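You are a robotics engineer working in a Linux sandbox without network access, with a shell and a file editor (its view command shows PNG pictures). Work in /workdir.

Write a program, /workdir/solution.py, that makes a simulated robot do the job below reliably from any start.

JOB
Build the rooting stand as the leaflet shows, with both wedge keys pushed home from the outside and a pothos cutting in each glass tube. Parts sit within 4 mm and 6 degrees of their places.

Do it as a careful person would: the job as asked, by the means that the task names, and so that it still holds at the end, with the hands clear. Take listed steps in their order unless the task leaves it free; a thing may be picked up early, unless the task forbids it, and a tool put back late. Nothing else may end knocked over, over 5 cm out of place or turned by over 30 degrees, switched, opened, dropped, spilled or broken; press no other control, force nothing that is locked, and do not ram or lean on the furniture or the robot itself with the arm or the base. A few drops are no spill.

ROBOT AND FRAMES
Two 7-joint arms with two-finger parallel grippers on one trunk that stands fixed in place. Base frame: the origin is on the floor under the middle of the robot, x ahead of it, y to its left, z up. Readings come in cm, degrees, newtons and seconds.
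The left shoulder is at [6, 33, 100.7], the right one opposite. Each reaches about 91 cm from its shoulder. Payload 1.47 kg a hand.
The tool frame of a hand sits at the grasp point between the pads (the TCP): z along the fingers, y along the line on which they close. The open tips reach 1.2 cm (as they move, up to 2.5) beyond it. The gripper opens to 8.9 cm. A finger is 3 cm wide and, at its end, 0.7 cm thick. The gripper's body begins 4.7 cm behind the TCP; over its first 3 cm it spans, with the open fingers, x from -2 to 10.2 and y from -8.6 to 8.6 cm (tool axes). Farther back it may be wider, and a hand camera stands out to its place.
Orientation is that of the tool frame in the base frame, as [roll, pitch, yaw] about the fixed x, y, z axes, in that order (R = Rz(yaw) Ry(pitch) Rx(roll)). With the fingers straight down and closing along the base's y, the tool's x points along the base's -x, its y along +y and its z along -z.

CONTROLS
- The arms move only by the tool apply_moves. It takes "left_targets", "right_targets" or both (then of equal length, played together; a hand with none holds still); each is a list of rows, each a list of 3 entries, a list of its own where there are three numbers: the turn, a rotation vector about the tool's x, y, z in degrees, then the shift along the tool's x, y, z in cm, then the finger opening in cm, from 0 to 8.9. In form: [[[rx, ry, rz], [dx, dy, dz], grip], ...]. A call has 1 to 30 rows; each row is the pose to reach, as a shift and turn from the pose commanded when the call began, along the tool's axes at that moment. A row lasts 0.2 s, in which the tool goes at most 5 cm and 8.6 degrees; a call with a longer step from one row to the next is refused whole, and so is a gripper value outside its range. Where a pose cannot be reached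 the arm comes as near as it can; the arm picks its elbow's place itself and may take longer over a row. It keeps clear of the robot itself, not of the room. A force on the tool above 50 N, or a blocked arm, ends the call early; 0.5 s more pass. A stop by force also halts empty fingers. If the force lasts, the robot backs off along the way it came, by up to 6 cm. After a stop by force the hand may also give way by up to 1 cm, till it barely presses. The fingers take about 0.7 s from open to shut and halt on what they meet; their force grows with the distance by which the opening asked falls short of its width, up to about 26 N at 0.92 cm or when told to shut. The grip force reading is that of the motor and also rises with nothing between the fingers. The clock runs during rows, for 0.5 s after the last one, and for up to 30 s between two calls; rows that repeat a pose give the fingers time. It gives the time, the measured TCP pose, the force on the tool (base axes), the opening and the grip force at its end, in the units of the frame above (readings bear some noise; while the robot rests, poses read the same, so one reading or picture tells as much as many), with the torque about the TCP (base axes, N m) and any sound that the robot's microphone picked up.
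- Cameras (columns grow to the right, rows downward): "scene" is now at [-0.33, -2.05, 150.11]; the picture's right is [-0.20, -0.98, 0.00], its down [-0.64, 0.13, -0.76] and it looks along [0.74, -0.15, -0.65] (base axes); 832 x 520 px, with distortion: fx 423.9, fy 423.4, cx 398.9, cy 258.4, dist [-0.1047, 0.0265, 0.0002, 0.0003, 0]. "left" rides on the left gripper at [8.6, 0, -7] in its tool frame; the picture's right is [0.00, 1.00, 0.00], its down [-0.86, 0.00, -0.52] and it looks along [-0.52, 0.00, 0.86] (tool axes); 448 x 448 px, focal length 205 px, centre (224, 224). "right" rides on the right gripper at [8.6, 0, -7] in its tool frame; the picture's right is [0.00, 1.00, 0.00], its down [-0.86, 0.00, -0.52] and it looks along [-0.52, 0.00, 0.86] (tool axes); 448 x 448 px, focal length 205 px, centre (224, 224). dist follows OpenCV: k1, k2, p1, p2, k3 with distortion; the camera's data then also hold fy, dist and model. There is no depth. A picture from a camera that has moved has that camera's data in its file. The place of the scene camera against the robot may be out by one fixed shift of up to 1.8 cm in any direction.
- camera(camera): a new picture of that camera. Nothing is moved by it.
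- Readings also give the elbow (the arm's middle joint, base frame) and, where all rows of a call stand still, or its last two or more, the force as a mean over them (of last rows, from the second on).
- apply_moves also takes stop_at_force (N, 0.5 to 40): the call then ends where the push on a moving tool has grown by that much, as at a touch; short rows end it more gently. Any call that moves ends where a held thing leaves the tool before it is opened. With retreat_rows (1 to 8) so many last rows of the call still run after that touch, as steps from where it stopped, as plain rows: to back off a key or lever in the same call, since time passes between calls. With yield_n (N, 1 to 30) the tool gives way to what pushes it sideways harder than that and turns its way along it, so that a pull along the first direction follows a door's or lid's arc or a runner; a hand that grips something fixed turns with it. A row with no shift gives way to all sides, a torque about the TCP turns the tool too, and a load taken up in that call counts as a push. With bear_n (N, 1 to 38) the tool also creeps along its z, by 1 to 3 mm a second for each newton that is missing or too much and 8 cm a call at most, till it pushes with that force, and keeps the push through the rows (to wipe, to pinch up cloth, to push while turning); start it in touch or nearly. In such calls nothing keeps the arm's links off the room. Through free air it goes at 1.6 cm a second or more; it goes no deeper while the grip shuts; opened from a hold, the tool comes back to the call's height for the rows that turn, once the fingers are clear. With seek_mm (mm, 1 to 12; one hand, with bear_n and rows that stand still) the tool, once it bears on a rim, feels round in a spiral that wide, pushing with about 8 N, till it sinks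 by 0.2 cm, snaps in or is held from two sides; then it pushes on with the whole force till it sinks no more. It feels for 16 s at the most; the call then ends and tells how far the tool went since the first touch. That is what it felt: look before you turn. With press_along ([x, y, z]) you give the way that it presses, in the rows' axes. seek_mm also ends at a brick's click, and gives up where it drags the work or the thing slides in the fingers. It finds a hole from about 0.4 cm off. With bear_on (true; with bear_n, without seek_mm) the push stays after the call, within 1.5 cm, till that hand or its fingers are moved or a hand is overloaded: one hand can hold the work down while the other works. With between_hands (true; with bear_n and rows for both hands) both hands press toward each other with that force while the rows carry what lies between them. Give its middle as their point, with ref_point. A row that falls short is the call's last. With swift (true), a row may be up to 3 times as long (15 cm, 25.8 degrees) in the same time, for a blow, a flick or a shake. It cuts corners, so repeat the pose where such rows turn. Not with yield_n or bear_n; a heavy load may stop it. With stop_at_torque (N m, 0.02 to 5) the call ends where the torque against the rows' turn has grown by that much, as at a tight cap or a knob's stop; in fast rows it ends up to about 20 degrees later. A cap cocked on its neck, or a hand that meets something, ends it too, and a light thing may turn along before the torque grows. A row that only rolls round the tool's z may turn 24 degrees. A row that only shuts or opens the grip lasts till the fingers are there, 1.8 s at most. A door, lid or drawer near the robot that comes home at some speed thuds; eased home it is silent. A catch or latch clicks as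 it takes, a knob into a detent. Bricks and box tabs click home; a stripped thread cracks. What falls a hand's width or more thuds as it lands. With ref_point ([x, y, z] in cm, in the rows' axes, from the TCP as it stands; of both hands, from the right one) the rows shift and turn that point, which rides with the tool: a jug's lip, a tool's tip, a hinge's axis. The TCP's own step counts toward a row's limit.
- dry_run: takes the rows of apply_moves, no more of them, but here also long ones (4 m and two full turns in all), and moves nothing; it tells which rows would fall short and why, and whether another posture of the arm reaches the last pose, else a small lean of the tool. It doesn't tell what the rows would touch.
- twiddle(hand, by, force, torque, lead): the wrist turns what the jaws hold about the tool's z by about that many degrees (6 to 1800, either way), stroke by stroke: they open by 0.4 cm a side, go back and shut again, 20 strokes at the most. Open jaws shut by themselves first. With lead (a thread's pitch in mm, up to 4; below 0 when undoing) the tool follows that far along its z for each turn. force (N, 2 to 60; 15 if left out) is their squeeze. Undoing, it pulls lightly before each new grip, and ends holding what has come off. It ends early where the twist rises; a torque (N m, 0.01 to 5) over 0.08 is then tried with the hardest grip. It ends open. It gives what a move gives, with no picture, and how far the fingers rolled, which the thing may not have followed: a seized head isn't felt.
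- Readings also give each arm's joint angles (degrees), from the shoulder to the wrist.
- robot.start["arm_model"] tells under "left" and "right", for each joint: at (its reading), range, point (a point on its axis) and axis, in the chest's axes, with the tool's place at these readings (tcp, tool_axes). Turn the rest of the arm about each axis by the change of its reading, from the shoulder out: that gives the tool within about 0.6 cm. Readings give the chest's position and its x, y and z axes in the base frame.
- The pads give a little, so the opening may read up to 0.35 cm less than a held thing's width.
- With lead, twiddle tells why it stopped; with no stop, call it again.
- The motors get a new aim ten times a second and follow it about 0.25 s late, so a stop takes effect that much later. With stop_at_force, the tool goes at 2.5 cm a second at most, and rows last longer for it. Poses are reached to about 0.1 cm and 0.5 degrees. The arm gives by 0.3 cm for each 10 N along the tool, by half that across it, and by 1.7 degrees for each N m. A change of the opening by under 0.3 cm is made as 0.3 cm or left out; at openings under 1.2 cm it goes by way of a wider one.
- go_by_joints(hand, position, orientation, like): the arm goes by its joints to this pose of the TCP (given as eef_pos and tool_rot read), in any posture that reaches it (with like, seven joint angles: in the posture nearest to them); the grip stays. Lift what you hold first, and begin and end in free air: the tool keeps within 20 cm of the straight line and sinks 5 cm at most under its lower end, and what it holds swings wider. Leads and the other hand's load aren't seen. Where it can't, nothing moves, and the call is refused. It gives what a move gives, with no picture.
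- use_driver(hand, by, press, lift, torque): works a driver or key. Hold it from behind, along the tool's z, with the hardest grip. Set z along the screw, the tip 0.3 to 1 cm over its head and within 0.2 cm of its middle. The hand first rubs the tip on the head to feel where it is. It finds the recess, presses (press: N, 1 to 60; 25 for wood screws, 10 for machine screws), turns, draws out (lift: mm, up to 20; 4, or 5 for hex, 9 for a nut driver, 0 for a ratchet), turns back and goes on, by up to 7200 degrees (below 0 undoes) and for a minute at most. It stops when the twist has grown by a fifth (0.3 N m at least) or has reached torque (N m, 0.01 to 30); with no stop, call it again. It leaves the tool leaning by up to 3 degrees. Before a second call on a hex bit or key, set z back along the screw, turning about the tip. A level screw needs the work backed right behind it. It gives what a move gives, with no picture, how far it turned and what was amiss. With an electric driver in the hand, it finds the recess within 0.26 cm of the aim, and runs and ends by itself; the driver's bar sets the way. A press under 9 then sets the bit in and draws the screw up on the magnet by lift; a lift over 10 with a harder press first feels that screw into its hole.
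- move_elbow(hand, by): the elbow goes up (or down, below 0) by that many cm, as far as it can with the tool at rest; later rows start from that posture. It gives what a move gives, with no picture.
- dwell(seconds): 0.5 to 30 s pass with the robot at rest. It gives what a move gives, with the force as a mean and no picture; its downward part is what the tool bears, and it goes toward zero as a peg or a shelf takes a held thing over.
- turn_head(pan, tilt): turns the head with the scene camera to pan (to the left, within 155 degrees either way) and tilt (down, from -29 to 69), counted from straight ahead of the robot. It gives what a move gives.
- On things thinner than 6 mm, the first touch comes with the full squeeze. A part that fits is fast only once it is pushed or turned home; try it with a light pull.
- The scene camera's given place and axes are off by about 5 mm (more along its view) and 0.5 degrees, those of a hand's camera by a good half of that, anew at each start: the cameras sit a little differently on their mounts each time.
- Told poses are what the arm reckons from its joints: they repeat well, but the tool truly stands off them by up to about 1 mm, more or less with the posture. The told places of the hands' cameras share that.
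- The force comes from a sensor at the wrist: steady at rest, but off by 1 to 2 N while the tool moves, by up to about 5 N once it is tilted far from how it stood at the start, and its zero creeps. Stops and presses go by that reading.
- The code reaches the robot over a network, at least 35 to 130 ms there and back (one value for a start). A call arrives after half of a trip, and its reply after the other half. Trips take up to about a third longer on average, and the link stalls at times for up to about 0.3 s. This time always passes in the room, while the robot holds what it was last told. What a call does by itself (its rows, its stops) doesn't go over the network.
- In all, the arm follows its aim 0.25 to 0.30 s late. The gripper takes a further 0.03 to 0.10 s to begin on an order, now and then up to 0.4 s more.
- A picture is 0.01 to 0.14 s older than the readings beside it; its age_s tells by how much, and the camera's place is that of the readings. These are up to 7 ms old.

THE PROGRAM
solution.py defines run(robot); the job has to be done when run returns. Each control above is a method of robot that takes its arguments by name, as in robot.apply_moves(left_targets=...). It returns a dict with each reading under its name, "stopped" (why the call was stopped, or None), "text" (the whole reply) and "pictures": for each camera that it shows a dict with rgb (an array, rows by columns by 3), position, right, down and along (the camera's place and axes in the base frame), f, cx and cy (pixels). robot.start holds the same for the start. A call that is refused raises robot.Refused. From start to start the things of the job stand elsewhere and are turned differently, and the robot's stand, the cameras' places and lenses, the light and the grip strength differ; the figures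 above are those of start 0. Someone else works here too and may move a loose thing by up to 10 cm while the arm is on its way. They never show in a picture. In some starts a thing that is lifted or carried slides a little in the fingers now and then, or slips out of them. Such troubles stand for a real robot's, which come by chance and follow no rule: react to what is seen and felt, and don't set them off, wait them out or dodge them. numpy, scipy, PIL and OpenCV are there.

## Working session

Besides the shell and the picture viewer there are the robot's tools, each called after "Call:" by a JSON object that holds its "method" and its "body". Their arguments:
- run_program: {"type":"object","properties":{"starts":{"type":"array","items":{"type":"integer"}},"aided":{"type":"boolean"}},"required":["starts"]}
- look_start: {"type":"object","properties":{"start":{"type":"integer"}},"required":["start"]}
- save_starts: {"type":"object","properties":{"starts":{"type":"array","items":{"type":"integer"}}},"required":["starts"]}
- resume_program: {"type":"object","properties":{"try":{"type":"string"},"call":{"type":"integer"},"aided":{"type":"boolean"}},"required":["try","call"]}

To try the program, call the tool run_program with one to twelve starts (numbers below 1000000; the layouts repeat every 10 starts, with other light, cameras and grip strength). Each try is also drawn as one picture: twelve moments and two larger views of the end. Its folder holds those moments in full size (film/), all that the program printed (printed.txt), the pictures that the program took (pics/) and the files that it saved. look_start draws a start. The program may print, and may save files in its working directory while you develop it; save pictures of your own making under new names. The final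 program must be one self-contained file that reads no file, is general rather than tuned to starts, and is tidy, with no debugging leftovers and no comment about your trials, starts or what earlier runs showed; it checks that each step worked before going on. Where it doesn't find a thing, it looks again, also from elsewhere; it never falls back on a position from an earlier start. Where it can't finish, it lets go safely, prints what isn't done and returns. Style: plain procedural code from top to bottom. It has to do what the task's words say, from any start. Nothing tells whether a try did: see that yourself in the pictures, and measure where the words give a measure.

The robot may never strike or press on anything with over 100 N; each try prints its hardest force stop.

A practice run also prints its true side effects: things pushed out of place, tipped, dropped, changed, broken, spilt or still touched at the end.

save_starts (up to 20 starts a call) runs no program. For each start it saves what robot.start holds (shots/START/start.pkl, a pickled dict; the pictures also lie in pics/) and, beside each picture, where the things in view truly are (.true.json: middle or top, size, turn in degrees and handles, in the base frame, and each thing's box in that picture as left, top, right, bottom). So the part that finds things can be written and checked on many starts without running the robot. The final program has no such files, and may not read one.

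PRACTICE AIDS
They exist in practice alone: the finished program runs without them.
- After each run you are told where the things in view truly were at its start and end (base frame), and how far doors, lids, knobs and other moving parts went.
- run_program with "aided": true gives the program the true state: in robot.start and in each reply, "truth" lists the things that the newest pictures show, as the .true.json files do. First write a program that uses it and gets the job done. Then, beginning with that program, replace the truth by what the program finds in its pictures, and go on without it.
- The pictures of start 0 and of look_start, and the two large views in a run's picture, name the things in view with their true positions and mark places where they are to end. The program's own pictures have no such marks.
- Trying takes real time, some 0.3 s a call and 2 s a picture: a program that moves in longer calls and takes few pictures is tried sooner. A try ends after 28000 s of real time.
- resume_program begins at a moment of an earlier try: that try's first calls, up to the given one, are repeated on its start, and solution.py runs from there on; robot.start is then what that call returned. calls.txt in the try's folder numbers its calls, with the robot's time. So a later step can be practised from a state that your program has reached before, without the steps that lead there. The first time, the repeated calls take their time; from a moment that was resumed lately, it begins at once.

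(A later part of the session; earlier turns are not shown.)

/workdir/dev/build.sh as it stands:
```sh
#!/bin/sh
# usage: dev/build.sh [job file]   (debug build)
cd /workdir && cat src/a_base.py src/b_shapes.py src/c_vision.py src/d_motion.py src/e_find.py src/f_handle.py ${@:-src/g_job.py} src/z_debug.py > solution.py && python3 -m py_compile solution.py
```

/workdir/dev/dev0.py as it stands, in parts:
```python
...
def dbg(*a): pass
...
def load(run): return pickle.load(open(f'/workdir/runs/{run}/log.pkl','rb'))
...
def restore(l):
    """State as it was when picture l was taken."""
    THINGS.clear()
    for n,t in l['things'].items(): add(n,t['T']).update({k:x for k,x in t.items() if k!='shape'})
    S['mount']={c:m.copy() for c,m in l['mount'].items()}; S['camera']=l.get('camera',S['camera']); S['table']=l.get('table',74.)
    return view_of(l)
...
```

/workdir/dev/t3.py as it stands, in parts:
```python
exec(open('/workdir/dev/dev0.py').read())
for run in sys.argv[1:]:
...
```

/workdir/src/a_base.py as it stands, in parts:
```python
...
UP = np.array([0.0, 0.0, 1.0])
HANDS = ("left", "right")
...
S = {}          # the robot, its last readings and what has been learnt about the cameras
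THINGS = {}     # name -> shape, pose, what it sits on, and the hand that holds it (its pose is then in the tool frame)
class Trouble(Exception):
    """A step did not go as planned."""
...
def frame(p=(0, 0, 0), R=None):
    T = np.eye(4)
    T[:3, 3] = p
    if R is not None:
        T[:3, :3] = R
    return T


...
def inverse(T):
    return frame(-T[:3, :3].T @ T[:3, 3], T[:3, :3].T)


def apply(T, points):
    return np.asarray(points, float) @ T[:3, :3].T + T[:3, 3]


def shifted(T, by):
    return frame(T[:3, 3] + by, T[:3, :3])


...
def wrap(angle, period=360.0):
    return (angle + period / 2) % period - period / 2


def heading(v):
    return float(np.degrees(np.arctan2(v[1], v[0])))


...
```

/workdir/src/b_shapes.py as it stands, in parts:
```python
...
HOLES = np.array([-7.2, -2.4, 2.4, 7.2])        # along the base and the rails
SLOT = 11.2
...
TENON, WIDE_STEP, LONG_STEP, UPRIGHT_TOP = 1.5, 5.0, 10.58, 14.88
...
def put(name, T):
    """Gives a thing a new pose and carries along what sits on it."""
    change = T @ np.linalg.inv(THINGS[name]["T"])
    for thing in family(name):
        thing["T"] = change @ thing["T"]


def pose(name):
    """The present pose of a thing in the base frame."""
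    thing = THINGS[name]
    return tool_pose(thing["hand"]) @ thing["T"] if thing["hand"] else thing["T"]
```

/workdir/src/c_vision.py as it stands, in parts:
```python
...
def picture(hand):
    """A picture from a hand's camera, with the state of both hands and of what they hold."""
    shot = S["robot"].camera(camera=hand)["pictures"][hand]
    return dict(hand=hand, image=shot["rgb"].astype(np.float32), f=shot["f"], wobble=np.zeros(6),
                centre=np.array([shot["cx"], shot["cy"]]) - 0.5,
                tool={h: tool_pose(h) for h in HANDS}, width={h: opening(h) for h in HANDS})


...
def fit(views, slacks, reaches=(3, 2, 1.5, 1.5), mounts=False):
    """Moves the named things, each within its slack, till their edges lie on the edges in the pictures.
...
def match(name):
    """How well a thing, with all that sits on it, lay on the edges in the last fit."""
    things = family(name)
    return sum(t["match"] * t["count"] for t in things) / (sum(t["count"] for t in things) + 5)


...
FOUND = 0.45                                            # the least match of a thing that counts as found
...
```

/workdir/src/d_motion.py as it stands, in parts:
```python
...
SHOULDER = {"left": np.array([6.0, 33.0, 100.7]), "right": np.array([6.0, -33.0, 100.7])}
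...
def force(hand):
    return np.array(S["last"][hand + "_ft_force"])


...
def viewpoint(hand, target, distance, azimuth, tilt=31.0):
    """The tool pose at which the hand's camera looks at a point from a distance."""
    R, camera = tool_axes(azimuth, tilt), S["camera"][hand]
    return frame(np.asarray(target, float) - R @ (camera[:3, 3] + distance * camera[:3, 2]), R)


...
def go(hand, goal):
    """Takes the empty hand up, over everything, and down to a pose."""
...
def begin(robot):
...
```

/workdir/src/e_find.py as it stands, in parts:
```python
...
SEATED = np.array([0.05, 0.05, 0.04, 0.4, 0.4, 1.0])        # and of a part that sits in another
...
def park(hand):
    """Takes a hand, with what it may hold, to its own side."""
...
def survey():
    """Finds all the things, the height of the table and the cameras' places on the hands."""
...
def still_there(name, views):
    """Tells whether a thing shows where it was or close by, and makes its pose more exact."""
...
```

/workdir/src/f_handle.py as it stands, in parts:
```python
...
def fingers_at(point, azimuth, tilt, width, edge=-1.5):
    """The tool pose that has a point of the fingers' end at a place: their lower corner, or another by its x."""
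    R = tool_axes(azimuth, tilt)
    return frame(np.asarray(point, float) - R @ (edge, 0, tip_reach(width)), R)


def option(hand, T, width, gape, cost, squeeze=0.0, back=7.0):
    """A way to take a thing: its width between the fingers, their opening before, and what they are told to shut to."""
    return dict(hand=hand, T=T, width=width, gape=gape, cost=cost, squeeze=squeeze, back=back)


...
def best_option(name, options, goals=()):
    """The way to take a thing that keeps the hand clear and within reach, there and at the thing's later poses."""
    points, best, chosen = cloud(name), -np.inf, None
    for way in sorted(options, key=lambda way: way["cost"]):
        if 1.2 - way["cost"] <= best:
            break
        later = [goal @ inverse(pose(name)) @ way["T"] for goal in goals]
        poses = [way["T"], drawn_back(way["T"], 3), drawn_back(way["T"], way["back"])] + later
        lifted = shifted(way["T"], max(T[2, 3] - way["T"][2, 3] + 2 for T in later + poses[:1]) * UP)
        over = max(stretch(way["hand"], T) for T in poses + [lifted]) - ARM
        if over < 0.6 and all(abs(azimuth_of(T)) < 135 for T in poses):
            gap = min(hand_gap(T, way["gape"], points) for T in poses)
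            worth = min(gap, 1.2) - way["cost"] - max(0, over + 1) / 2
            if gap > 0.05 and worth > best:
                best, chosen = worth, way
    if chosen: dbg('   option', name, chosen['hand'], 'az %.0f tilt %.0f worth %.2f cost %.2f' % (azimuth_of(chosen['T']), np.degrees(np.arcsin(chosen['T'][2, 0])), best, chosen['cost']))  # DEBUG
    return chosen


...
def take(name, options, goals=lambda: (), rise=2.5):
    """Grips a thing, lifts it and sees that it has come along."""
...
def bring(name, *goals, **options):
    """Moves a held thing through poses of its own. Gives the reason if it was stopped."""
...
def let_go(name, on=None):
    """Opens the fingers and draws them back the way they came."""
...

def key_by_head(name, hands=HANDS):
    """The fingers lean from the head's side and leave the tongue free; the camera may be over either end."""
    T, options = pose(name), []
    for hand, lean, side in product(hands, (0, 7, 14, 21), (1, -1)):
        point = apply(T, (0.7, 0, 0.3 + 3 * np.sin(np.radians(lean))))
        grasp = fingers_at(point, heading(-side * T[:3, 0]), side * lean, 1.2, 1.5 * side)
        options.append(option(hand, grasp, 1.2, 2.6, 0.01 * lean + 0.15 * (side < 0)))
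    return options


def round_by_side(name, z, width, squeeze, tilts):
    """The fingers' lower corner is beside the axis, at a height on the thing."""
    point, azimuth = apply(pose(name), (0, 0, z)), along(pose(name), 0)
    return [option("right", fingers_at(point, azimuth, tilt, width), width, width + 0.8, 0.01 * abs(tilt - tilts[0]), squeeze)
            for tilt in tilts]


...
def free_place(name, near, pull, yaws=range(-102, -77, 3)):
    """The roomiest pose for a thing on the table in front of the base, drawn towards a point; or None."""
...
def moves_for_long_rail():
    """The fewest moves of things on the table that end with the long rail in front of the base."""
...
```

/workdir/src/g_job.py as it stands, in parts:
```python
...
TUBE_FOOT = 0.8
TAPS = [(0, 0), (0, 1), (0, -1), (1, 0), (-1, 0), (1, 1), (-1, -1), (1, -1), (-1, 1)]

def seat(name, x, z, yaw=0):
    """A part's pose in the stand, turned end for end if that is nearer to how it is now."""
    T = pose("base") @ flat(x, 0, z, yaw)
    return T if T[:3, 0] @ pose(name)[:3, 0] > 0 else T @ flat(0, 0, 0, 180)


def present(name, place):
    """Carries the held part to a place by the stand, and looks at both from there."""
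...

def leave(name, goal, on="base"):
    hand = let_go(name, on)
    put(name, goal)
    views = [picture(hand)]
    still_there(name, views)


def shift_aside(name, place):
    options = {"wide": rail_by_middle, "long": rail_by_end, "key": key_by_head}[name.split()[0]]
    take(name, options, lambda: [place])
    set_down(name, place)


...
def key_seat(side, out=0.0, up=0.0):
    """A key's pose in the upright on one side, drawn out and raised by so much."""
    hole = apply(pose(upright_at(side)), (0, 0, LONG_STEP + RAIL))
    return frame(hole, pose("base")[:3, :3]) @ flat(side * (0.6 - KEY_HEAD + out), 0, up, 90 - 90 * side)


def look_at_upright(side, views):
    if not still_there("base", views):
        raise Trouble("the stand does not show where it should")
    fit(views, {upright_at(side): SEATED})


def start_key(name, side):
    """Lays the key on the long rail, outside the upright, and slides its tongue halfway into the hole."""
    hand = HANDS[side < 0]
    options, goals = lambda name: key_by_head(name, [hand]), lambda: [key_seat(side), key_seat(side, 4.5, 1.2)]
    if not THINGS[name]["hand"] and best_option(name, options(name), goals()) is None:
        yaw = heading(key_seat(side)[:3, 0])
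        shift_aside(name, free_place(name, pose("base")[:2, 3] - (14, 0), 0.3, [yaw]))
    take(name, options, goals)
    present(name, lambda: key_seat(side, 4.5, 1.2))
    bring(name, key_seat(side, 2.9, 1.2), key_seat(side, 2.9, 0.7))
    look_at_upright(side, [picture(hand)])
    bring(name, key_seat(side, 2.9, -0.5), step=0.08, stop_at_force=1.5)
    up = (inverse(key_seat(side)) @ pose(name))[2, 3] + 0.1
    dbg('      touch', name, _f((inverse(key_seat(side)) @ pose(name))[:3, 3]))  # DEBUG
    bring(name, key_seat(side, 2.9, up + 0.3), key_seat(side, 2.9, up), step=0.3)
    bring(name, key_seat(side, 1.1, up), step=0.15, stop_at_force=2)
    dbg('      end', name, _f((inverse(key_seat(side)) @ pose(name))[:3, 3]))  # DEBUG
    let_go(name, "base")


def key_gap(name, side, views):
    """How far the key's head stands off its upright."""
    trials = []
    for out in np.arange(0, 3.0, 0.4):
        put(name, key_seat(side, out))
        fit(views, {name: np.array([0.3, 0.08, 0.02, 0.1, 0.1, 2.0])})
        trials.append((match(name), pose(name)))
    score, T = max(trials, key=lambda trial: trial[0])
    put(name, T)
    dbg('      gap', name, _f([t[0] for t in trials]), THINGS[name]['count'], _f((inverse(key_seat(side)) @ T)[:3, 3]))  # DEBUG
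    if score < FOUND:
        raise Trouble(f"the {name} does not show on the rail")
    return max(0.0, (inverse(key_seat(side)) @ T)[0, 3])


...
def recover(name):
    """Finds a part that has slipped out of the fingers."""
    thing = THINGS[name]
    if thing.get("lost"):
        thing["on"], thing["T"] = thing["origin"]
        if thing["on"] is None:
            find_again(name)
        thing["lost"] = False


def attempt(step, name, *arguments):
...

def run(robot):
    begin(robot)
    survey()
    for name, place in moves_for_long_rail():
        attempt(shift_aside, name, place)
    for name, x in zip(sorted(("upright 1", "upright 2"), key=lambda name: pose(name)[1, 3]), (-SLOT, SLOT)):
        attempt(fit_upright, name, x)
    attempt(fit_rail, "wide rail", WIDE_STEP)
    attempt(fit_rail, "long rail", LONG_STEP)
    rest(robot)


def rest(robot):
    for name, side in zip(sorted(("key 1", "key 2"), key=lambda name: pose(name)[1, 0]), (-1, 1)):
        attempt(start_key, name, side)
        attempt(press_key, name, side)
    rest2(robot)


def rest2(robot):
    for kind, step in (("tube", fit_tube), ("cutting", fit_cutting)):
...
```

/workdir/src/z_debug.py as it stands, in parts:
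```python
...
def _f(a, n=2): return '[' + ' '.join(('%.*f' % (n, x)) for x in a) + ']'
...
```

```bash
cd /workdir && python3 - <<'EOF'
p='src/f_handle.py'; s=open(p).read()
a=s.index('def key_by_head'); b=s.index('def round_by_side')
s=s[:a]+'''def key_by_head(name, hands=HANDS):
    """The fingers pinch the head's sides, best so that the tongue stays free; the camera may be over either end."""
    T, options = pose(name), []
    for hand, side, lean, off in product(hands, (1, -1), (0, 7, 14, 21, 30, -12, -24, -36), (1.05, 0.2, -0.6)):
        height = 0.3 + 1.5 * abs(np.sin(np.radians(lean)))
        point = apply(T, (1.2 + off - (1.3 - height) * np.tan(np.radians(lean)), 0, height))
        grasp = fingers_at(point, heading(-side * T[:3, 0]), side * lean, 1.2, 0.0)
        options.append(option(hand, grasp, 1.2, 2.6, 0.01 * abs(lean) + 0.15 * (side < 0) + 0.3 * (1.05 - off)))
    return options


'''+s[b:]
open(p,'w').write(s)

p='src/g_job.py'; s=open(p).read()
s=s.replace('''TAPS = [(0, 0), (0, 1), (0, -1), (1, 0), (-1, 0), (1, 1), (-1, -1), (1, -1), (-1, 1)]''',
'''TAPS = [(0, 0), (-1, 0), (1, 0), (0, 1), (0, -1), (-1, 1), (1, -1), (-1, -1), (1, 1), (-2, 0), (2, 0), (0, 2), (0, -2)]''')
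a=s.index('def leave'); b=s.index('def shift_aside')
s=s[:a]+'''def sits(name, goal, views):
    """Tells whether a part shows in its seat. If it shows higher up, it is given that pose."""
    THINGS[name]["on"], trials = "base", []
    put(name, goal)
    if not still_there("base", views):
        return False
    goal = pose(name)
    for height in (0, 0.8, 1.6, 2.4):
        put(name, shifted(goal, height * UP))
        fit(views, {name: SEATED * (2, 2, 2, 1, 1, 1)})
        trials.append((match(name) - 0.05 * (height > 0), pose(name)))
    score, T = max(trials, key=lambda trial: trial[0])
    dbg('   sits', name, _f([t[0] for t in trials]), _f(T[:3, 3] - goal[:3, 3]))  # DEBUG
    high = T[2, 3] > goal[2, 3] + 0.4
    THINGS[name]["lost"] = score < FOUND
    put(name, T if high else goal)
    return score >= FOUND and not high


def leave(name, goal):
    """Lets go of a part in the stand and sees that it sits, if need be from other places too."""
    hand, local = let_go(name, "base"), inverse(pose("base")) @ goal
    for azimuth in (None, 0, 35):
        if azimuth is not None:
            top = apply(pose("base") @ local, THINGS[name]["shape"]["level"] * UP)
            go(hand, viewpoint(hand, top, 24, azimuth * (1 if hand == "right" else -1), 65))
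        if sits(name, pose("base") @ local, [picture(hand)]):
            return
    raise Trouble(f"the {name} does not sit in its place")


'''+s[b:]
a=s.index('def start_key'); b=s.index('def key_gap')
s=s[:a]+'''def start_key(name, side):
    """Lays the key on the long rail, outside the upright, and slides its tongue halfway into the hole."""
    hand = HANDS[side < 0]
    options, goals = lambda name: key_by_head(name, [hand]), lambda: [key_seat(side), key_seat(side, 4.5, 1.2)]
    for _ in range(3):
        if not THINGS[name]["hand"] and best_option(name, options(name), goals()) is None:
            now = heading(pose(name)[:3, 0])
            yaw = now + np.clip(wrap(heading(key_seat(side)[:3, 0]) - now), -90, 90)
            shift_aside(name, free_place(name, pose("base")[:2, 3] - (14, 0), 0.3, [yaw]))
    take(name, options, goals)
    present(name, lambda: key_seat(side, 4.5, 1.2))
    bring(name, key_seat(side, 2.9, 1.2), key_seat(side, 2.9, 0.7))
    look_at_upright(side, [picture(hand)])
    bring(name, key_seat(side, 2.9, -0.5), step=0.08, stop_at_force=1.5)
    up = (inverse(key_seat(side)) @ pose(name))[2, 3] + 0.1
    dbg('      touch', name, _f((inverse(key_seat(side)) @ pose(name))[:3, 3]))  # DEBUG
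    for aside in (0, 0.09, -0.09, 0.18, -0.18):
        start, end = (key_seat(side, out, up) @ frame((0, aside, 0)) for out in (2.9, 1.1))
        bring(name, shifted(start, 0.3 * UP), start, step=0.3)
        before = force(hand)
        stopped = bring(name, end, step=0.15, stop_at_force=2)
        dbg('      end', name, aside, _f((inverse(key_seat(side)) @ pose(name))[:3, 3]), _f(force(hand) - before))  # DEBUG
        if not stopped and (force(hand) - before) @ end[:3, 0] < 0.9:
            let_go(name, "base")
            return
        bring(name, start, step=0.5)
    raise Trouble(f"the {name} does not go into its hole")


'''+s[b:]
s=s.replace('''def shift_aside(name, place):
    options = {"wide": rail_by_middle, "long": rail_by_end, "key": key_by_head}[name.split()[0]]
''','''def shift_aside(name, place):
    if place is None:
        raise Trouble(f"there is no room on the table for the {name}")
    options = {"wide": rail_by_middle, "long": rail_by_end, "key": key_by_head}[name.split()[0]]
''')
open(p,'w').write(s)
EOF
cat > dev/t4.py <<'EOF'
exec(open('/workdir/dev/dev0.py').read()); exec(open('/workdir/src/g_job.py').read())
import copy
for run in sys.argv[1:]:
    L=load(run); l=[l for l in L if l['things'].get('long rail',{}).get('on')=='base'][0]
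    v=restore(l); S.update({k:x for k,x in l['state'].items()})
    for name, side in zip(sorted(("key 1", "key 2"), key=lambda name: pose(name)[1, 0]), (-1, 1)):
        t=time.time(); hand=HANDS[side<0]
        goals=[key_seat(side), key_seat(side, 4.5, 1.2)]
        for k in range(3):
            w=best_option(name,key_by_head(name,[hand]),goals)
            if w: print(run,name,side,'direct',k,'cost %.2f'%w['cost'],'%.1fs'%(time.time()-t)); break
            now = heading(pose(name)[:3, 0]); yaw = now + np.clip(wrap(heading(key_seat(side)[:3, 0]) - now), -90, 90)
            pl=free_place(name, pose("base")[:2, 3] - (14, 0), 0.3, [yaw]); w=best_option(name,key_by_head(name),[pl])
            print('   stage',pose(name)[:2,3],int(now),pl[:2,3],int(yaw),w and (w['hand'],round(w['cost'],2)))
            if not w: break
            put(name,pl)
        put(name,key_seat(side))
EOF
python3 dev/t4.py 013_start40 013_start41 013_start43 013_start44 013_start45
```

```text
013_start40 key 2 -1 direct 0 cost 0.30 0.1s
013_start40 key 1 1 direct 0 cost 0.00 0.1s
   stage [65.83 21.37] -112 [56.    2.25] -92 ('left', 0.73)
013_start41 key 1 -1 direct 1 cost 0.00 0.5s
013_start41 key 2 1 direct 0 cost 0.00 0.1s
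013_start43 key 2 -1 direct 0 cost 0.30 0.0s
013_start43 key 1 1 direct 0 cost 0.00 0.1s
   stage [57.1  27.62] -117 [56.25  3.75] -98 ('left', 0.36)
013_start44 key 1 -1 direct 1 cost 0.00 0.5s
013_start44 key 2 1 direct 0 cost 0.00 0.1s
013_start45 key 2 -1 direct 0 cost 0.30 0.1s
013_start45 key 1 1 direct 0 cost 0.00 0.2s
```

```bash
cd /workdir && python3 - <<'EOF'
p='src/f_handle.py'; s=open(p).read()
s=s.replace('''    T, options = pose(name), []
    for hand, side, lean, off in product(hands,''','''    T, options = pose(name), []
    hands = [hand for hand in hands if abs(T[1, 3] - SHOULDER[hand][1]) < 48]
    for hand, side, lean, off in product(hands,''')
open(p,'w').write(s)
p='src/g_job.py'; s=open(p).read()
a=s.index('def run(robot)')
s=s[:a]+'''def run(robot):
    begin(robot)
    survey()
    for name, place in moves_for_long_rail():
        attempt(shift_aside, name, place)
    for name, x in zip(sorted(("upright 1", "upright 2"), key=lambda name: pose(name)[1, 3]), (-SLOT, SLOT)):
        attempt(fit_upright, name, x)
    attempt(fit_rail, "wide rail", WIDE_STEP)
    attempt(fit_rail, "long rail", LONG_STEP)
    for name, side in zip(sorted(("key 1", "key 2"), key=lambda name: pose(name)[1, 0]), (-1, 1)):
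        attempt(start_key, name, side)
        attempt(press_key, name, side)
    for kind, step in (("tube", fit_tube), ("cutting", fit_cutting)):
        for name, x in zip(sorted((f"{kind} {k}" for k in (1, 2, 3, 4)), key=lambda name: pose(name)[0, 3]), HOLES[::-1]):
            attempt(step, name, x)
    for azimuth, tilt in ((0, 75), (30, 45)):
        go("right", viewpoint("right", apply(pose("base"), (0, 0, 13)), 24, azimuth, tilt))
        picture("right")
    park("right")
'''
s=s.replace('''    if thing.get("lost"):
        thing["on"], thing["T"] = thing["origin"]''','''    if thing.get("lost") and "origin" in thing:
        thing["on"], thing["T"] = thing["origin"]''')
open(p,'w').write(s)
EOF
python3 dev/t4.py 013_start40 013_start43; dev/build.sh && echo ok
```

```text
   stage [60.58 22.43] -118 [56.    6.25] -91 ('left', 0.0)
013_start40 key 2 -1 direct 1 cost 0.00 0.2s
013_start40 key 1 1 direct 0 cost 0.00 0.1s
   stage [59.45 23.62] -83 [55.75  4.5 ] -93 ('left', 0.0)
013_start43 key 2 -1 direct 1 cost 0.00 0.2s
013_start43 key 1 1 direct 0 cost 0.00 0.1s
ok
```

Call:
{"method": "run_program", "body": {"starts": [51,54,42,46,47,48,49], "aided": true}}

```text
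start 51: the program ran to its end; ended at 670 s after 430 calls; force stops 0; side effects: none; picture: runs/014_start51/film.png
truly, at the start (base frame, cm): stand base middle [69.9, 2.5, 75.2], turned -93.0 degrees; stepped upright middle [72.9, 36.0, 81.7], turned -86.0 degrees; wedge key middle [65.8, 21.3, 75.2], turned -114.0 degrees; stepped upright middle [73.3, 30.4, 81.7], turned -86.0 degrees; wedge key middle [63.0, 28.8, 75.2], turned 106.0 degrees; wide rail middle [55.1, 8.9, 74.7], turned -86.0 degrees; long rail middle [79.2, 6.4, 74.7], turned -90.0 degrees; glass tube middle [62.2, -18.9, 81.3], turned -85.0 degrees; pothos cutting middle [59.4, -27.4, 82.4], turned -24.0 degrees; glass tube middle [67.6, -18.5, 81.3], turned -85.0 degrees; pothos cutting middle [64.8, -27.8, 82.4], turned 16.0 degrees; glass tube middle [73.0, -18.0, 81.3], turned -85.0 degrees; pothos cutting middle [70.2, -28.1, 82.4], turned -9.0 degrees; glass tube middle [78.4, -17.6, 81.3], turned -85.0 degrees; pothos cutting middle [75.6, -28.5, 82.4], turned 6.0 degrees; slotted block middle [73.1, 33.2, 74.9], turned -86.0 degrees
truly, at the end (base frame, cm): stand base middle [69.9, 2.5, 75.2], turned -93.0 degrees; stepped upright middle [70.4, 13.7, 82.3], turned -91.0 degrees; wedge key middle [69.4, -9.0, 88.1], turned -92.0 degrees; stepped upright middle [69.4, -8.7, 82.3], turned -94.0 degrees; wedge key middle [70.4, 13.9, 88.1], turned 86.0 degrees; wide rail middle [69.9, 2.5, 80.5], turned -93.0 degrees; long rail middle [69.9, 2.5, 86.2], turned -93.0 degrees; glass tube middle [70.2, 9.6, 81.5], turned -86.0 degrees; pothos cutting middle [70.2, 9.7, 89.3], turned -23.0 degrees; glass tube middle [70.0, 4.8, 81.5], turned -92.0 degrees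; pothos cutting middle [70.1, 4.9, 89.3], turned 12.0 degrees; glass tube middle [69.8, 0.0, 81.5], turned -98.0 degrees; pothos cutting middle [69.8, 0.1, 89.3], turned -12.0 degrees; glass tube middle [69.6, -4.7, 81.5], turned -93.0 degrees; pothos cutting middle [69.6, -4.7, 89.3], turned 8.0 degrees; date bar middle [57.0, -44.5, 74.9], turned -177.0 degrees
truly, parts that move: brown box right front ear turns from 90 (shut) to 0 (open) degrees: -0 at the start, -0 to -0 on the way, -0 at the end
the key 2 slipped out of the fingers

start 54: the program ran to its end; ended at 685 s after 444 calls; force stops 0; side effects: none; picture: runs/014_start54/film.png
truly, at the start (base frame, cm): stand base middle [70.2, 3.8, 75.2], turned -99.0 degrees; stepped upright middle [72.1, 34.4, 81.7], turned -95.0 degrees; wedge key middle [57.1, 27.6, 75.2], turned -118.0 degrees; stepped upright middle [71.5, 28.8, 81.7], turned -95.0 degrees; wedge key middle [53.0, 25.8, 75.2], turned 95.0 degrees; wide rail middle [58.1, 6.6, 74.7], turned -86.0 degrees; long rail middle [81.9, -2.3, 74.7], turned -90.0 degrees; glass tube middle [56.8, -19.3, 81.3], turned -84.0 degrees; pothos cutting middle [53.4, -29.5, 82.4], turned -19.0 degrees; glass tube middle [62.2, -18.7, 81.3], turned -84.0 degrees; pothos cutting middle [58.8, -29.5, 82.4], turned 21.0 degrees; glass tube middle [67.6, -18.2, 81.3], turned -84.0 degrees; pothos cutting middle [64.2, -29.4, 82.4], turned -4.0 degrees; glass tube middle [72.9, -17.6, 81.3], turned -84.0 degrees; pothos cutting middle [69.6, -29.3, 82.4], turned 11.0 degrees; brown box right front ear middle [54.9, -61.3, 74.1], turned to -0.0 degrees (shut 90.0, open 0.0)
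truly, at the end (base frame, cm): stand base middle [70.2, 3.8, 75.2], turned -99.0 degrees; stepped upright middle [71.9, 14.9, 82.3], turned -97.0 degrees; wedge key middle [68.5, -7.5, 88.1], turned -98.0 degrees; stepped upright middle [68.5, -7.2, 82.3], turned -99.0 degrees; wedge key middle [72.0, 15.1, 88.1], turned 80.0 degrees; wide rail middle [70.2, 3.8, 80.6], turned -99.0 degrees; long rail middle [70.2, 3.8, 86.2], turned -99.0 degrees; glass tube middle [71.3, 11.0, 81.5], turned -99.0 degrees; pothos cutting middle [71.4, 11.0, 89.3], turned -29.0 degrees; glass tube middle [70.6, 6.2, 81.5], turned -99.0 degrees; pothos cutting middle [70.6, 6.2, 89.3], turned 10.0 degrees; glass tube middle [69.9, 1.5, 81.5], turned -99.0 degrees; pothos cutting middle [69.9, 1.5, 89.3], turned -15.0 degrees; glass tube middle [69.1, -3.2, 81.5], turned -99.0 degrees; pothos cutting middle [69.1, -3.3, 89.3], turned 2.0 degrees; cutting holder middle [61.5, -29.4, 77.7], turned -89.0 degrees
truly, parts that move: brown box right front ear turns from 90 (shut) to 0 (open) degrees: -0 at the start, -0 to -0 on the way, -0 at the end
the upright 2 slid in the fingers and was put back
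the key 1 is not home

start 42: the program ran to its end; ended at 144 s after 92 calls; force stops 2, the hardest at 50 N; side effects: root upright1 is still touched; picture: runs/014_start42/film.png
truly, at the start (base frame, cm): stand base middle [70.3, 4.9, 75.2], turned -99.0 degrees; stepped upright middle [71.3, 33.9, 81.7], turned -91.0 degrees; wedge key middle [56.8, 27.0, 75.2], turned -78.0 degrees; stepped upright middle [71.2, 28.3, 81.7], turned -91.0 degrees; wedge key middle [64.6, 35.8, 75.2], turned 91.0 degrees; wide rail middle [55.0, 8.4, 74.7], turned -90.0 degrees; long rail middle [81.0, 4.0, 74.7], turned -90.0 degrees; glass tube middle [55.8, -18.5, 81.3], turned -77.0 degrees; pothos cutting middle [58.7, -26.3, 82.4], turned -27.0 degrees; glass tube middle [61.1, -17.3, 81.3], turned -77.0 degrees; pothos cutting middle [64.0, -27.0, 82.4], turned 13.0 degrees; glass tube middle [66.3, -16.0, 81.3], turned -77.0 degrees; pothos cutting middle [69.4, -27.7, 82.4], turned -12.0 degrees; glass tube middle [71.6, -14.7, 81.3], turned -77.0 degrees; pothos cutting middle [74.7, -28.4, 82.4], turned 3.0 degrees; brown box right front ear middle [54.9, -61.3, 74.1], turned to -0.0 degrees (shut 90.0, open 0.0)
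truly, at the end (base frame, cm): stand base middle [70.3, 3.0, 75.2], turned -98.0 degrees; stepped upright middle [71.8, 26.5, 81.7], turned -98.0 degrees; wedge key middle [56.8, 27.0, 75.2], turned -78.0 degrees; stepped upright middle [71.9, -8.7, 83.8], turned -97.0 degrees; wedge key middle [64.6, 35.8, 75.2], turned 91.0 degrees; wide rail middle [62.0, 11.1, 74.7], turned -99.0 degrees; long rail middle [52.0, 7.0, 74.7], turned -90.0 degrees; glass tube middle [55.8, -18.5, 81.3], turned -77.0 degrees; pothos cutting middle [58.7, -26.3, 82.4], turned -27.0 degrees; glass tube middle [61.1, -17.3, 81.3], turned -77.0 degrees; pothos cutting middle [64.0, -27.0, 82.4], turned 13.0 degrees; glass tube middle [66.3, -16.1, 81.4], turned -77.0 degrees; pothos cutting middle [69.4, -27.7, 82.4], turned -12.0 degrees; glass tube middle [71.6, -14.7, 81.3], turned -77.0 degrees; pothos cutting middle [74.7, -28.4, 82.4], turned 3.0 degrees; tube holder middle [63.7, -16.6, 75.5], turned -77.0 degrees
truly, parts that move: brown box right front ear turns from 90 (shut) to 0 (open) degrees: -0 at the start, -0 to -0 on the way, -0 at the end
the upright 1 could not be carried to its place
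the upright 1 could not be carried to its place
the upright 1 could not be carried to its place
the upright 1 could not be carried to its place
the upright 1 could not be carried to its place
Traceback (most recent call last):
  File "solution.py", line 1339, in run
    try: _run(_Spy(robot))
         ~~~~^^^^^^^^^^^^^
  File "solution.py", line 1286, in run
    attempt(fit_upright, name, x)
    ~~~~~~~^^^^^^^^^^^^^^^^^^^^^^
  File "solution.py", line 1277, in attempt
    raise Trouble(f"the {name} is not in its place")
<run_path>.Trouble: the upright 1 is not in its place

start 46: the program ran to its end; ended at 290 s after 252 calls; force stops 0; side effects: none; picture: runs/014_start46/film.png
truly, at the start (base frame, cm): stand base middle [71.2, 7.3, 75.2], turned -87.0 degrees; stepped upright middle [71.6, 32.0, 81.7], turned -86.0 degrees; wedge key middle [54.5, 24.6, 75.2], turned -95.0 degrees; stepped upright middle [71.9, 26.4, 81.7], turned -86.0 degrees; wedge key middle [63.0, 36.0, 75.2], turned 55.0 degrees; wide rail middle [57.6, 3.1, 74.7], turned -96.0 degrees; long rail middle [81.8, 4.3, 74.7], turned -91.0 degrees; glass tube middle [57.0, -16.0, 81.3], turned -93.0 degrees; pothos cutting middle [61.3, -31.4, 82.4], turned 2.0 degrees; glass tube middle [62.3, -16.3, 81.3], turned -93.0 degrees; pothos cutting middle [66.3, -29.4, 82.4], turned 42.0 degrees; glass tube middle [67.7, -16.6, 81.3], turned -93.0 degrees; pothos cutting middle [71.3, -27.3, 82.4], turned 17.0 degrees; glass tube middle [73.1, -16.9, 81.3], turned -93.0 degrees; pothos cutting middle [76.3, -25.3, 82.4], turned 32.0 degrees; tube holder middle [65.0, -16.4, 75.5], turned -93.0 degrees
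truly, at the end (base frame, cm): stand base middle [70.6, 2.6, 75.2], turned -86.0 degrees; stepped upright middle [72.7, 33.2, 81.7], turned -87.0 degrees; wedge key middle [54.5, 24.6, 75.2], turned -95.0 degrees; stepped upright middle [73.9, 29.7, 82.0], turned -87.0 degrees; wedge key middle [63.0, 36.0, 75.2], turned 55.0 degrees; wide rail middle [62.2, 4.4, 74.7], turned -87.0 degrees; long rail middle [54.1, 4.4, 74.7], turned -87.0 degrees; glass tube middle [57.0, -16.0, 81.3], turned -93.0 degrees; pothos cutting middle [61.3, -31.4, 82.4], turned 2.0 degrees; glass tube middle [62.3, -16.3, 81.3], turned -93.0 degrees; pothos cutting middle [66.3, -29.4, 82.4], turned 42.0 degrees; glass tube middle [67.7, -16.6, 81.3], turned -93.0 degrees; pothos cutting middle [71.3, -27.3, 82.4], turned 17.0 degrees; glass tube middle [73.1, -16.9, 81.3], turned -93.0 degrees; pothos cutting middle [76.3, -25.3, 82.4], turned 32.0 degrees; slotted block middle [72.8, 30.4, 74.9], turned -87.0 degrees
the fingers could not be brought to the upright 1
the fingers could not be brought to the upright 1
the fingers could not be brought to the upright 1
the fingers could not be brought to the upright 1
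the fingers could not be brought to the upright 1
Traceback (most recent call last):
  File "solution.py", line 1339, in run
    try: _run(_Spy(robot))
         ~~~~^^^^^^^^^^^^^
  File "solution.py", line 1286, in run
    attempt(fit_upright, name, x)
    ~~~~~~~^^^^^^^^^^^^^^^^^^^^^^
  File "solution.py", line 1277, in attempt
    raise Trouble(f"the {name} is not in its place")
<run_path>.Trouble: the upright 1 is not in its place

start 47: the program ran to its end; ended at 587 s after 407 calls; force stops 0; side effects: none; picture: runs/014_start47/film.png
truly, at the start (base frame, cm): stand base middle [70.6, 7.7, 75.2], turned -92.0 degrees; stepped upright middle [71.5, 33.3, 81.7], turned -84.0 degrees; wedge key middle [62.4, 20.9, 75.2], turned -92.0 degrees; stepped upright middle [72.1, 27.7, 81.7], turned -84.0 degrees; wedge key middle [59.0, 31.7, 75.2], turned 68.0 degrees; wide rail middle [58.8, 3.6, 74.7], turned -87.0 degrees; long rail middle [81.0, 4.0, 74.7], turned -90.0 degrees; glass tube middle [58.7, -17.5, 81.3], turned -93.0 degrees; pothos cutting middle [58.8, -29.4, 82.4], turned -18.0 degrees; glass tube middle [64.1, -17.8, 81.3], turned -93.0 degrees; pothos cutting middle [64.2, -29.1, 82.4], turned 22.0 degrees; glass tube middle [69.5, -18.1, 81.3], turned -93.0 degrees; pothos cutting middle [69.6, -28.9, 82.4], turned -3.0 degrees; glass tube middle [74.9, -18.4, 81.3], turned -93.0 degrees; pothos cutting middle [75.0, -28.7, 82.4], turned 12.0 degrees; brown box right front ear middle [54.9, -61.3, 74.1], turned to -0.0 degrees (shut 90.0, open 0.0)
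truly, at the end (base frame, cm): stand base middle [70.6, 7.7, 75.2], turned -92.0 degrees; stepped upright middle [71.1, 18.9, 82.3], turned -91.0 degrees; wedge key middle [70.2, -3.7, 88.1], turned -91.0 degrees; stepped upright middle [70.2, -3.5, 82.3], turned -94.0 degrees; wedge key middle [71.1, 19.2, 88.1], turned 87.0 degrees; wide rail middle [70.6, 7.7, 80.5], turned -92.0 degrees; long rail middle [70.6, 7.7, 86.2], turned -92.0 degrees; glass tube middle [70.8, 15.0, 81.5], turned -97.0 degrees; pothos cutting middle [70.9, 15.0, 89.3], turned -22.0 degrees; glass tube middle [70.7, 10.1, 81.5], turned -93.0 degrees; pothos cutting middle [70.7, 10.1, 89.3], turned 17.0 degrees; glass tube middle [70.5, 5.3, 81.5], turned -93.0 degrees; pothos cutting middle [70.5, 5.3, 89.3], turned -8.0 degrees; glass tube middle [70.3, 0.5, 81.5], turned -92.0 degrees; pothos cutting middle [70.4, 0.4, 89.3], turned 8.0 degrees; date bar middle [57.0, -44.5, 74.9], turned -177.0 degrees
truly, parts that move: brown box right front ear turns from 90 (shut) to 0 (open) degrees: -0 at the start, -0 to -0 on the way, -0 at the end

start 48: the program ran to its end; ended at 314 s after 270 calls; force stops 0; side effects: none; picture: runs/014_start48/film.png
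truly, at the start (base frame, cm): stand base middle [69.2, 2.0, 75.2], turned -88.0 degrees; stepped upright middle [73.3, 35.0, 81.7], turned -88.0 degrees; wedge key middle [68.5, 22.1, 75.2], turned -73.0 degrees; stepped upright middle [73.5, 29.4, 81.7], turned -88.0 degrees; wedge key middle [61.1, 19.7, 75.2], turned 87.0 degrees; wide rail middle [58.2, 1.6, 74.7], turned -85.0 degrees; long rail middle [80.7, 3.3, 74.7], turned -89.0 degrees; glass tube middle [55.8, -18.9, 81.3], turned -91.0 degrees; pothos cutting middle [64.7, -28.1, 82.4], turned -23.0 degrees; glass tube middle [61.2, -19.0, 81.3], turned -91.0 degrees; pothos cutting middle [70.1, -28.4, 82.4], turned 17.0 degrees; glass tube middle [66.6, -19.0, 81.3], turned -91.0 degrees; pothos cutting middle [75.5, -28.6, 82.4], turned -8.0 degrees; glass tube middle [72.0, -19.1, 81.3], turned -91.0 degrees; pothos cutting middle [80.8, -28.9, 82.4], turned 7.0 degrees; brown box right front ear middle [54.9, -61.3, 74.1], turned to -0.0 degrees (shut 90.0, open 0.0)
truly, at the end (base frame, cm): stand base middle [69.2, 2.0, 75.2], turned -88.0 degrees; stepped upright middle [75.2, 36.7, 81.7], turned -89.0 degrees; wedge key middle [68.5, 22.1, 75.2], turned -73.0 degrees; stepped upright middle [76.3, 33.2, 82.0], turned -89.0 degrees; wedge key middle [61.1, 19.7, 75.2], turned 87.0 degrees; wide rail middle [60.0, 1.7, 74.7], turned -87.0 degrees; long rail middle [52.2, 3.9, 74.7], turned -87.0 degrees; glass tube middle [55.8, -18.9, 81.3], turned -91.0 degrees; pothos cutting middle [64.7, -28.1, 82.4], turned -23.0 degrees; glass tube middle [61.2, -19.0, 81.3], turned -91.0 degrees; pothos cutting middle [70.1, -28.4, 82.4], turned 17.0 degrees; glass tube middle [66.6, -19.0, 81.3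], turned -91.0 degrees; pothos cutting middle [75.5, -28.6, 82.4], turned -8.0 degrees; glass tube middle [72.0, -19.1, 81.3], turned -91.0 degrees; pothos cutting middle [80.8, -28.9, 82.4], turned 7.0 degrees; slotted block middle [75.2, 33.9, 74.9], turned -89.0 degrees
truly, parts that move: brown box right front ear turns from 90 (shut) to 0 (open) degrees: -0 at the start, -0 to -0 on the way, -0 at the end
the fingers could not be brought to the upright 1
the fingers could not be brought to the upright 1
the fingers could not be brought to the upright 1
the fingers could not be brought to the upright 1
the fingers could not be brought to the upright 1
Traceback (most recent call last):
  File "solution.py", line 1339, in run
    try: _run(_Spy(robot))
         ~~~~^^^^^^^^^^^^^
  File "solution.py", line 1286, in run
    attempt(fit_upright, name, x)
    ~~~~~~~^^^^^^^^^^^^^^^^^^^^^^
  File "solution.py", line 1277, in attempt
    raise Trouble(f"the {name} is not in its place")
<run_path>.Trouble: the upright 1 is not in its place

start 49: the program ran to its end; ended at 618 s after 417 calls; force stops 0; side effects: none; picture: runs/014_start49/film.png
truly, at the start (base frame, cm): stand base middle [71.8, 8.3, 75.2], turned -89.0 degrees; stepped upright middle [78.7, 33.4, 81.7], turned -120.0 degrees; wedge key middle [56.2, 26.1, 75.2], turned -123.0 degrees; stepped upright middle [75.8, 28.6, 81.7], turned -120.0 degrees; wedge key middle [51.9, 19.0, 75.2], turned 78.0 degrees; wide rail middle [60.0, 4.2, 74.7], turned -83.0 degrees; long rail middle [81.7, -1.8, 74.7], turned -90.0 degrees; glass tube middle [57.4, -14.1, 81.3], turned -89.0 degrees; pothos cutting middle [58.5, -28.6, 82.4], turned -11.0 degrees; glass tube middle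 [62.8, -14.0, 81.3], turned -89.0 degrees; pothos cutting middle [63.8, -27.7, 82.4], turned 29.0 degrees; glass tube middle [68.2, -13.9, 81.3], turned -89.0 degrees; pothos cutting middle [69.1, -26.9, 82.4], turned 4.0 degrees; glass tube middle [73.6, -13.8, 81.3], turned -89.0 degrees; pothos cutting middle [74.5, -26.0, 82.4], turned 19.0 degrees; cutting holder middle [66.5, -27.3, 77.7], turned -81.0 degrees
truly, at the end (base frame, cm): stand base middle [71.8, 8.3, 75.2], turned -89.0 degrees; stepped upright middle [71.7, 19.5, 82.3], turned -88.0 degrees; wedge key middle [72.1, -3.2, 88.1], turned -87.0 degrees; stepped upright middle [72.1, -3.0, 82.3], turned -90.0 degrees; wedge key middle [71.7, 19.7, 88.1], turned 89.0 degrees; wide rail middle [71.9, 8.2, 80.5], turned -89.0 degrees; long rail middle [71.9, 8.2, 86.2], turned -89.0 degrees; glass tube middle [71.7, 15.5, 81.5], turned -89.0 degrees; pothos cutting middle [71.7, 15.5, 89.3], turned -19.0 degrees; glass tube middle [71.8, 10.6, 81.5], turned -89.0 degrees; pothos cutting middle [71.8, 10.7, 89.3], turned 19.0 degrees; glass tube middle [72.0, 5.8, 81.5], turned -89.0 degrees; pothos cutting middle [72.0, 5.9, 89.3], turned -6.0 degrees; glass tube middle [72.0, 1.1, 81.5], turned -89.0 degrees; pothos cutting middle [72.0, 1.1, 89.3], turned 12.0 degrees; date bar middle [57.0, -44.5, 74.9], turned -177.0 degrees
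```

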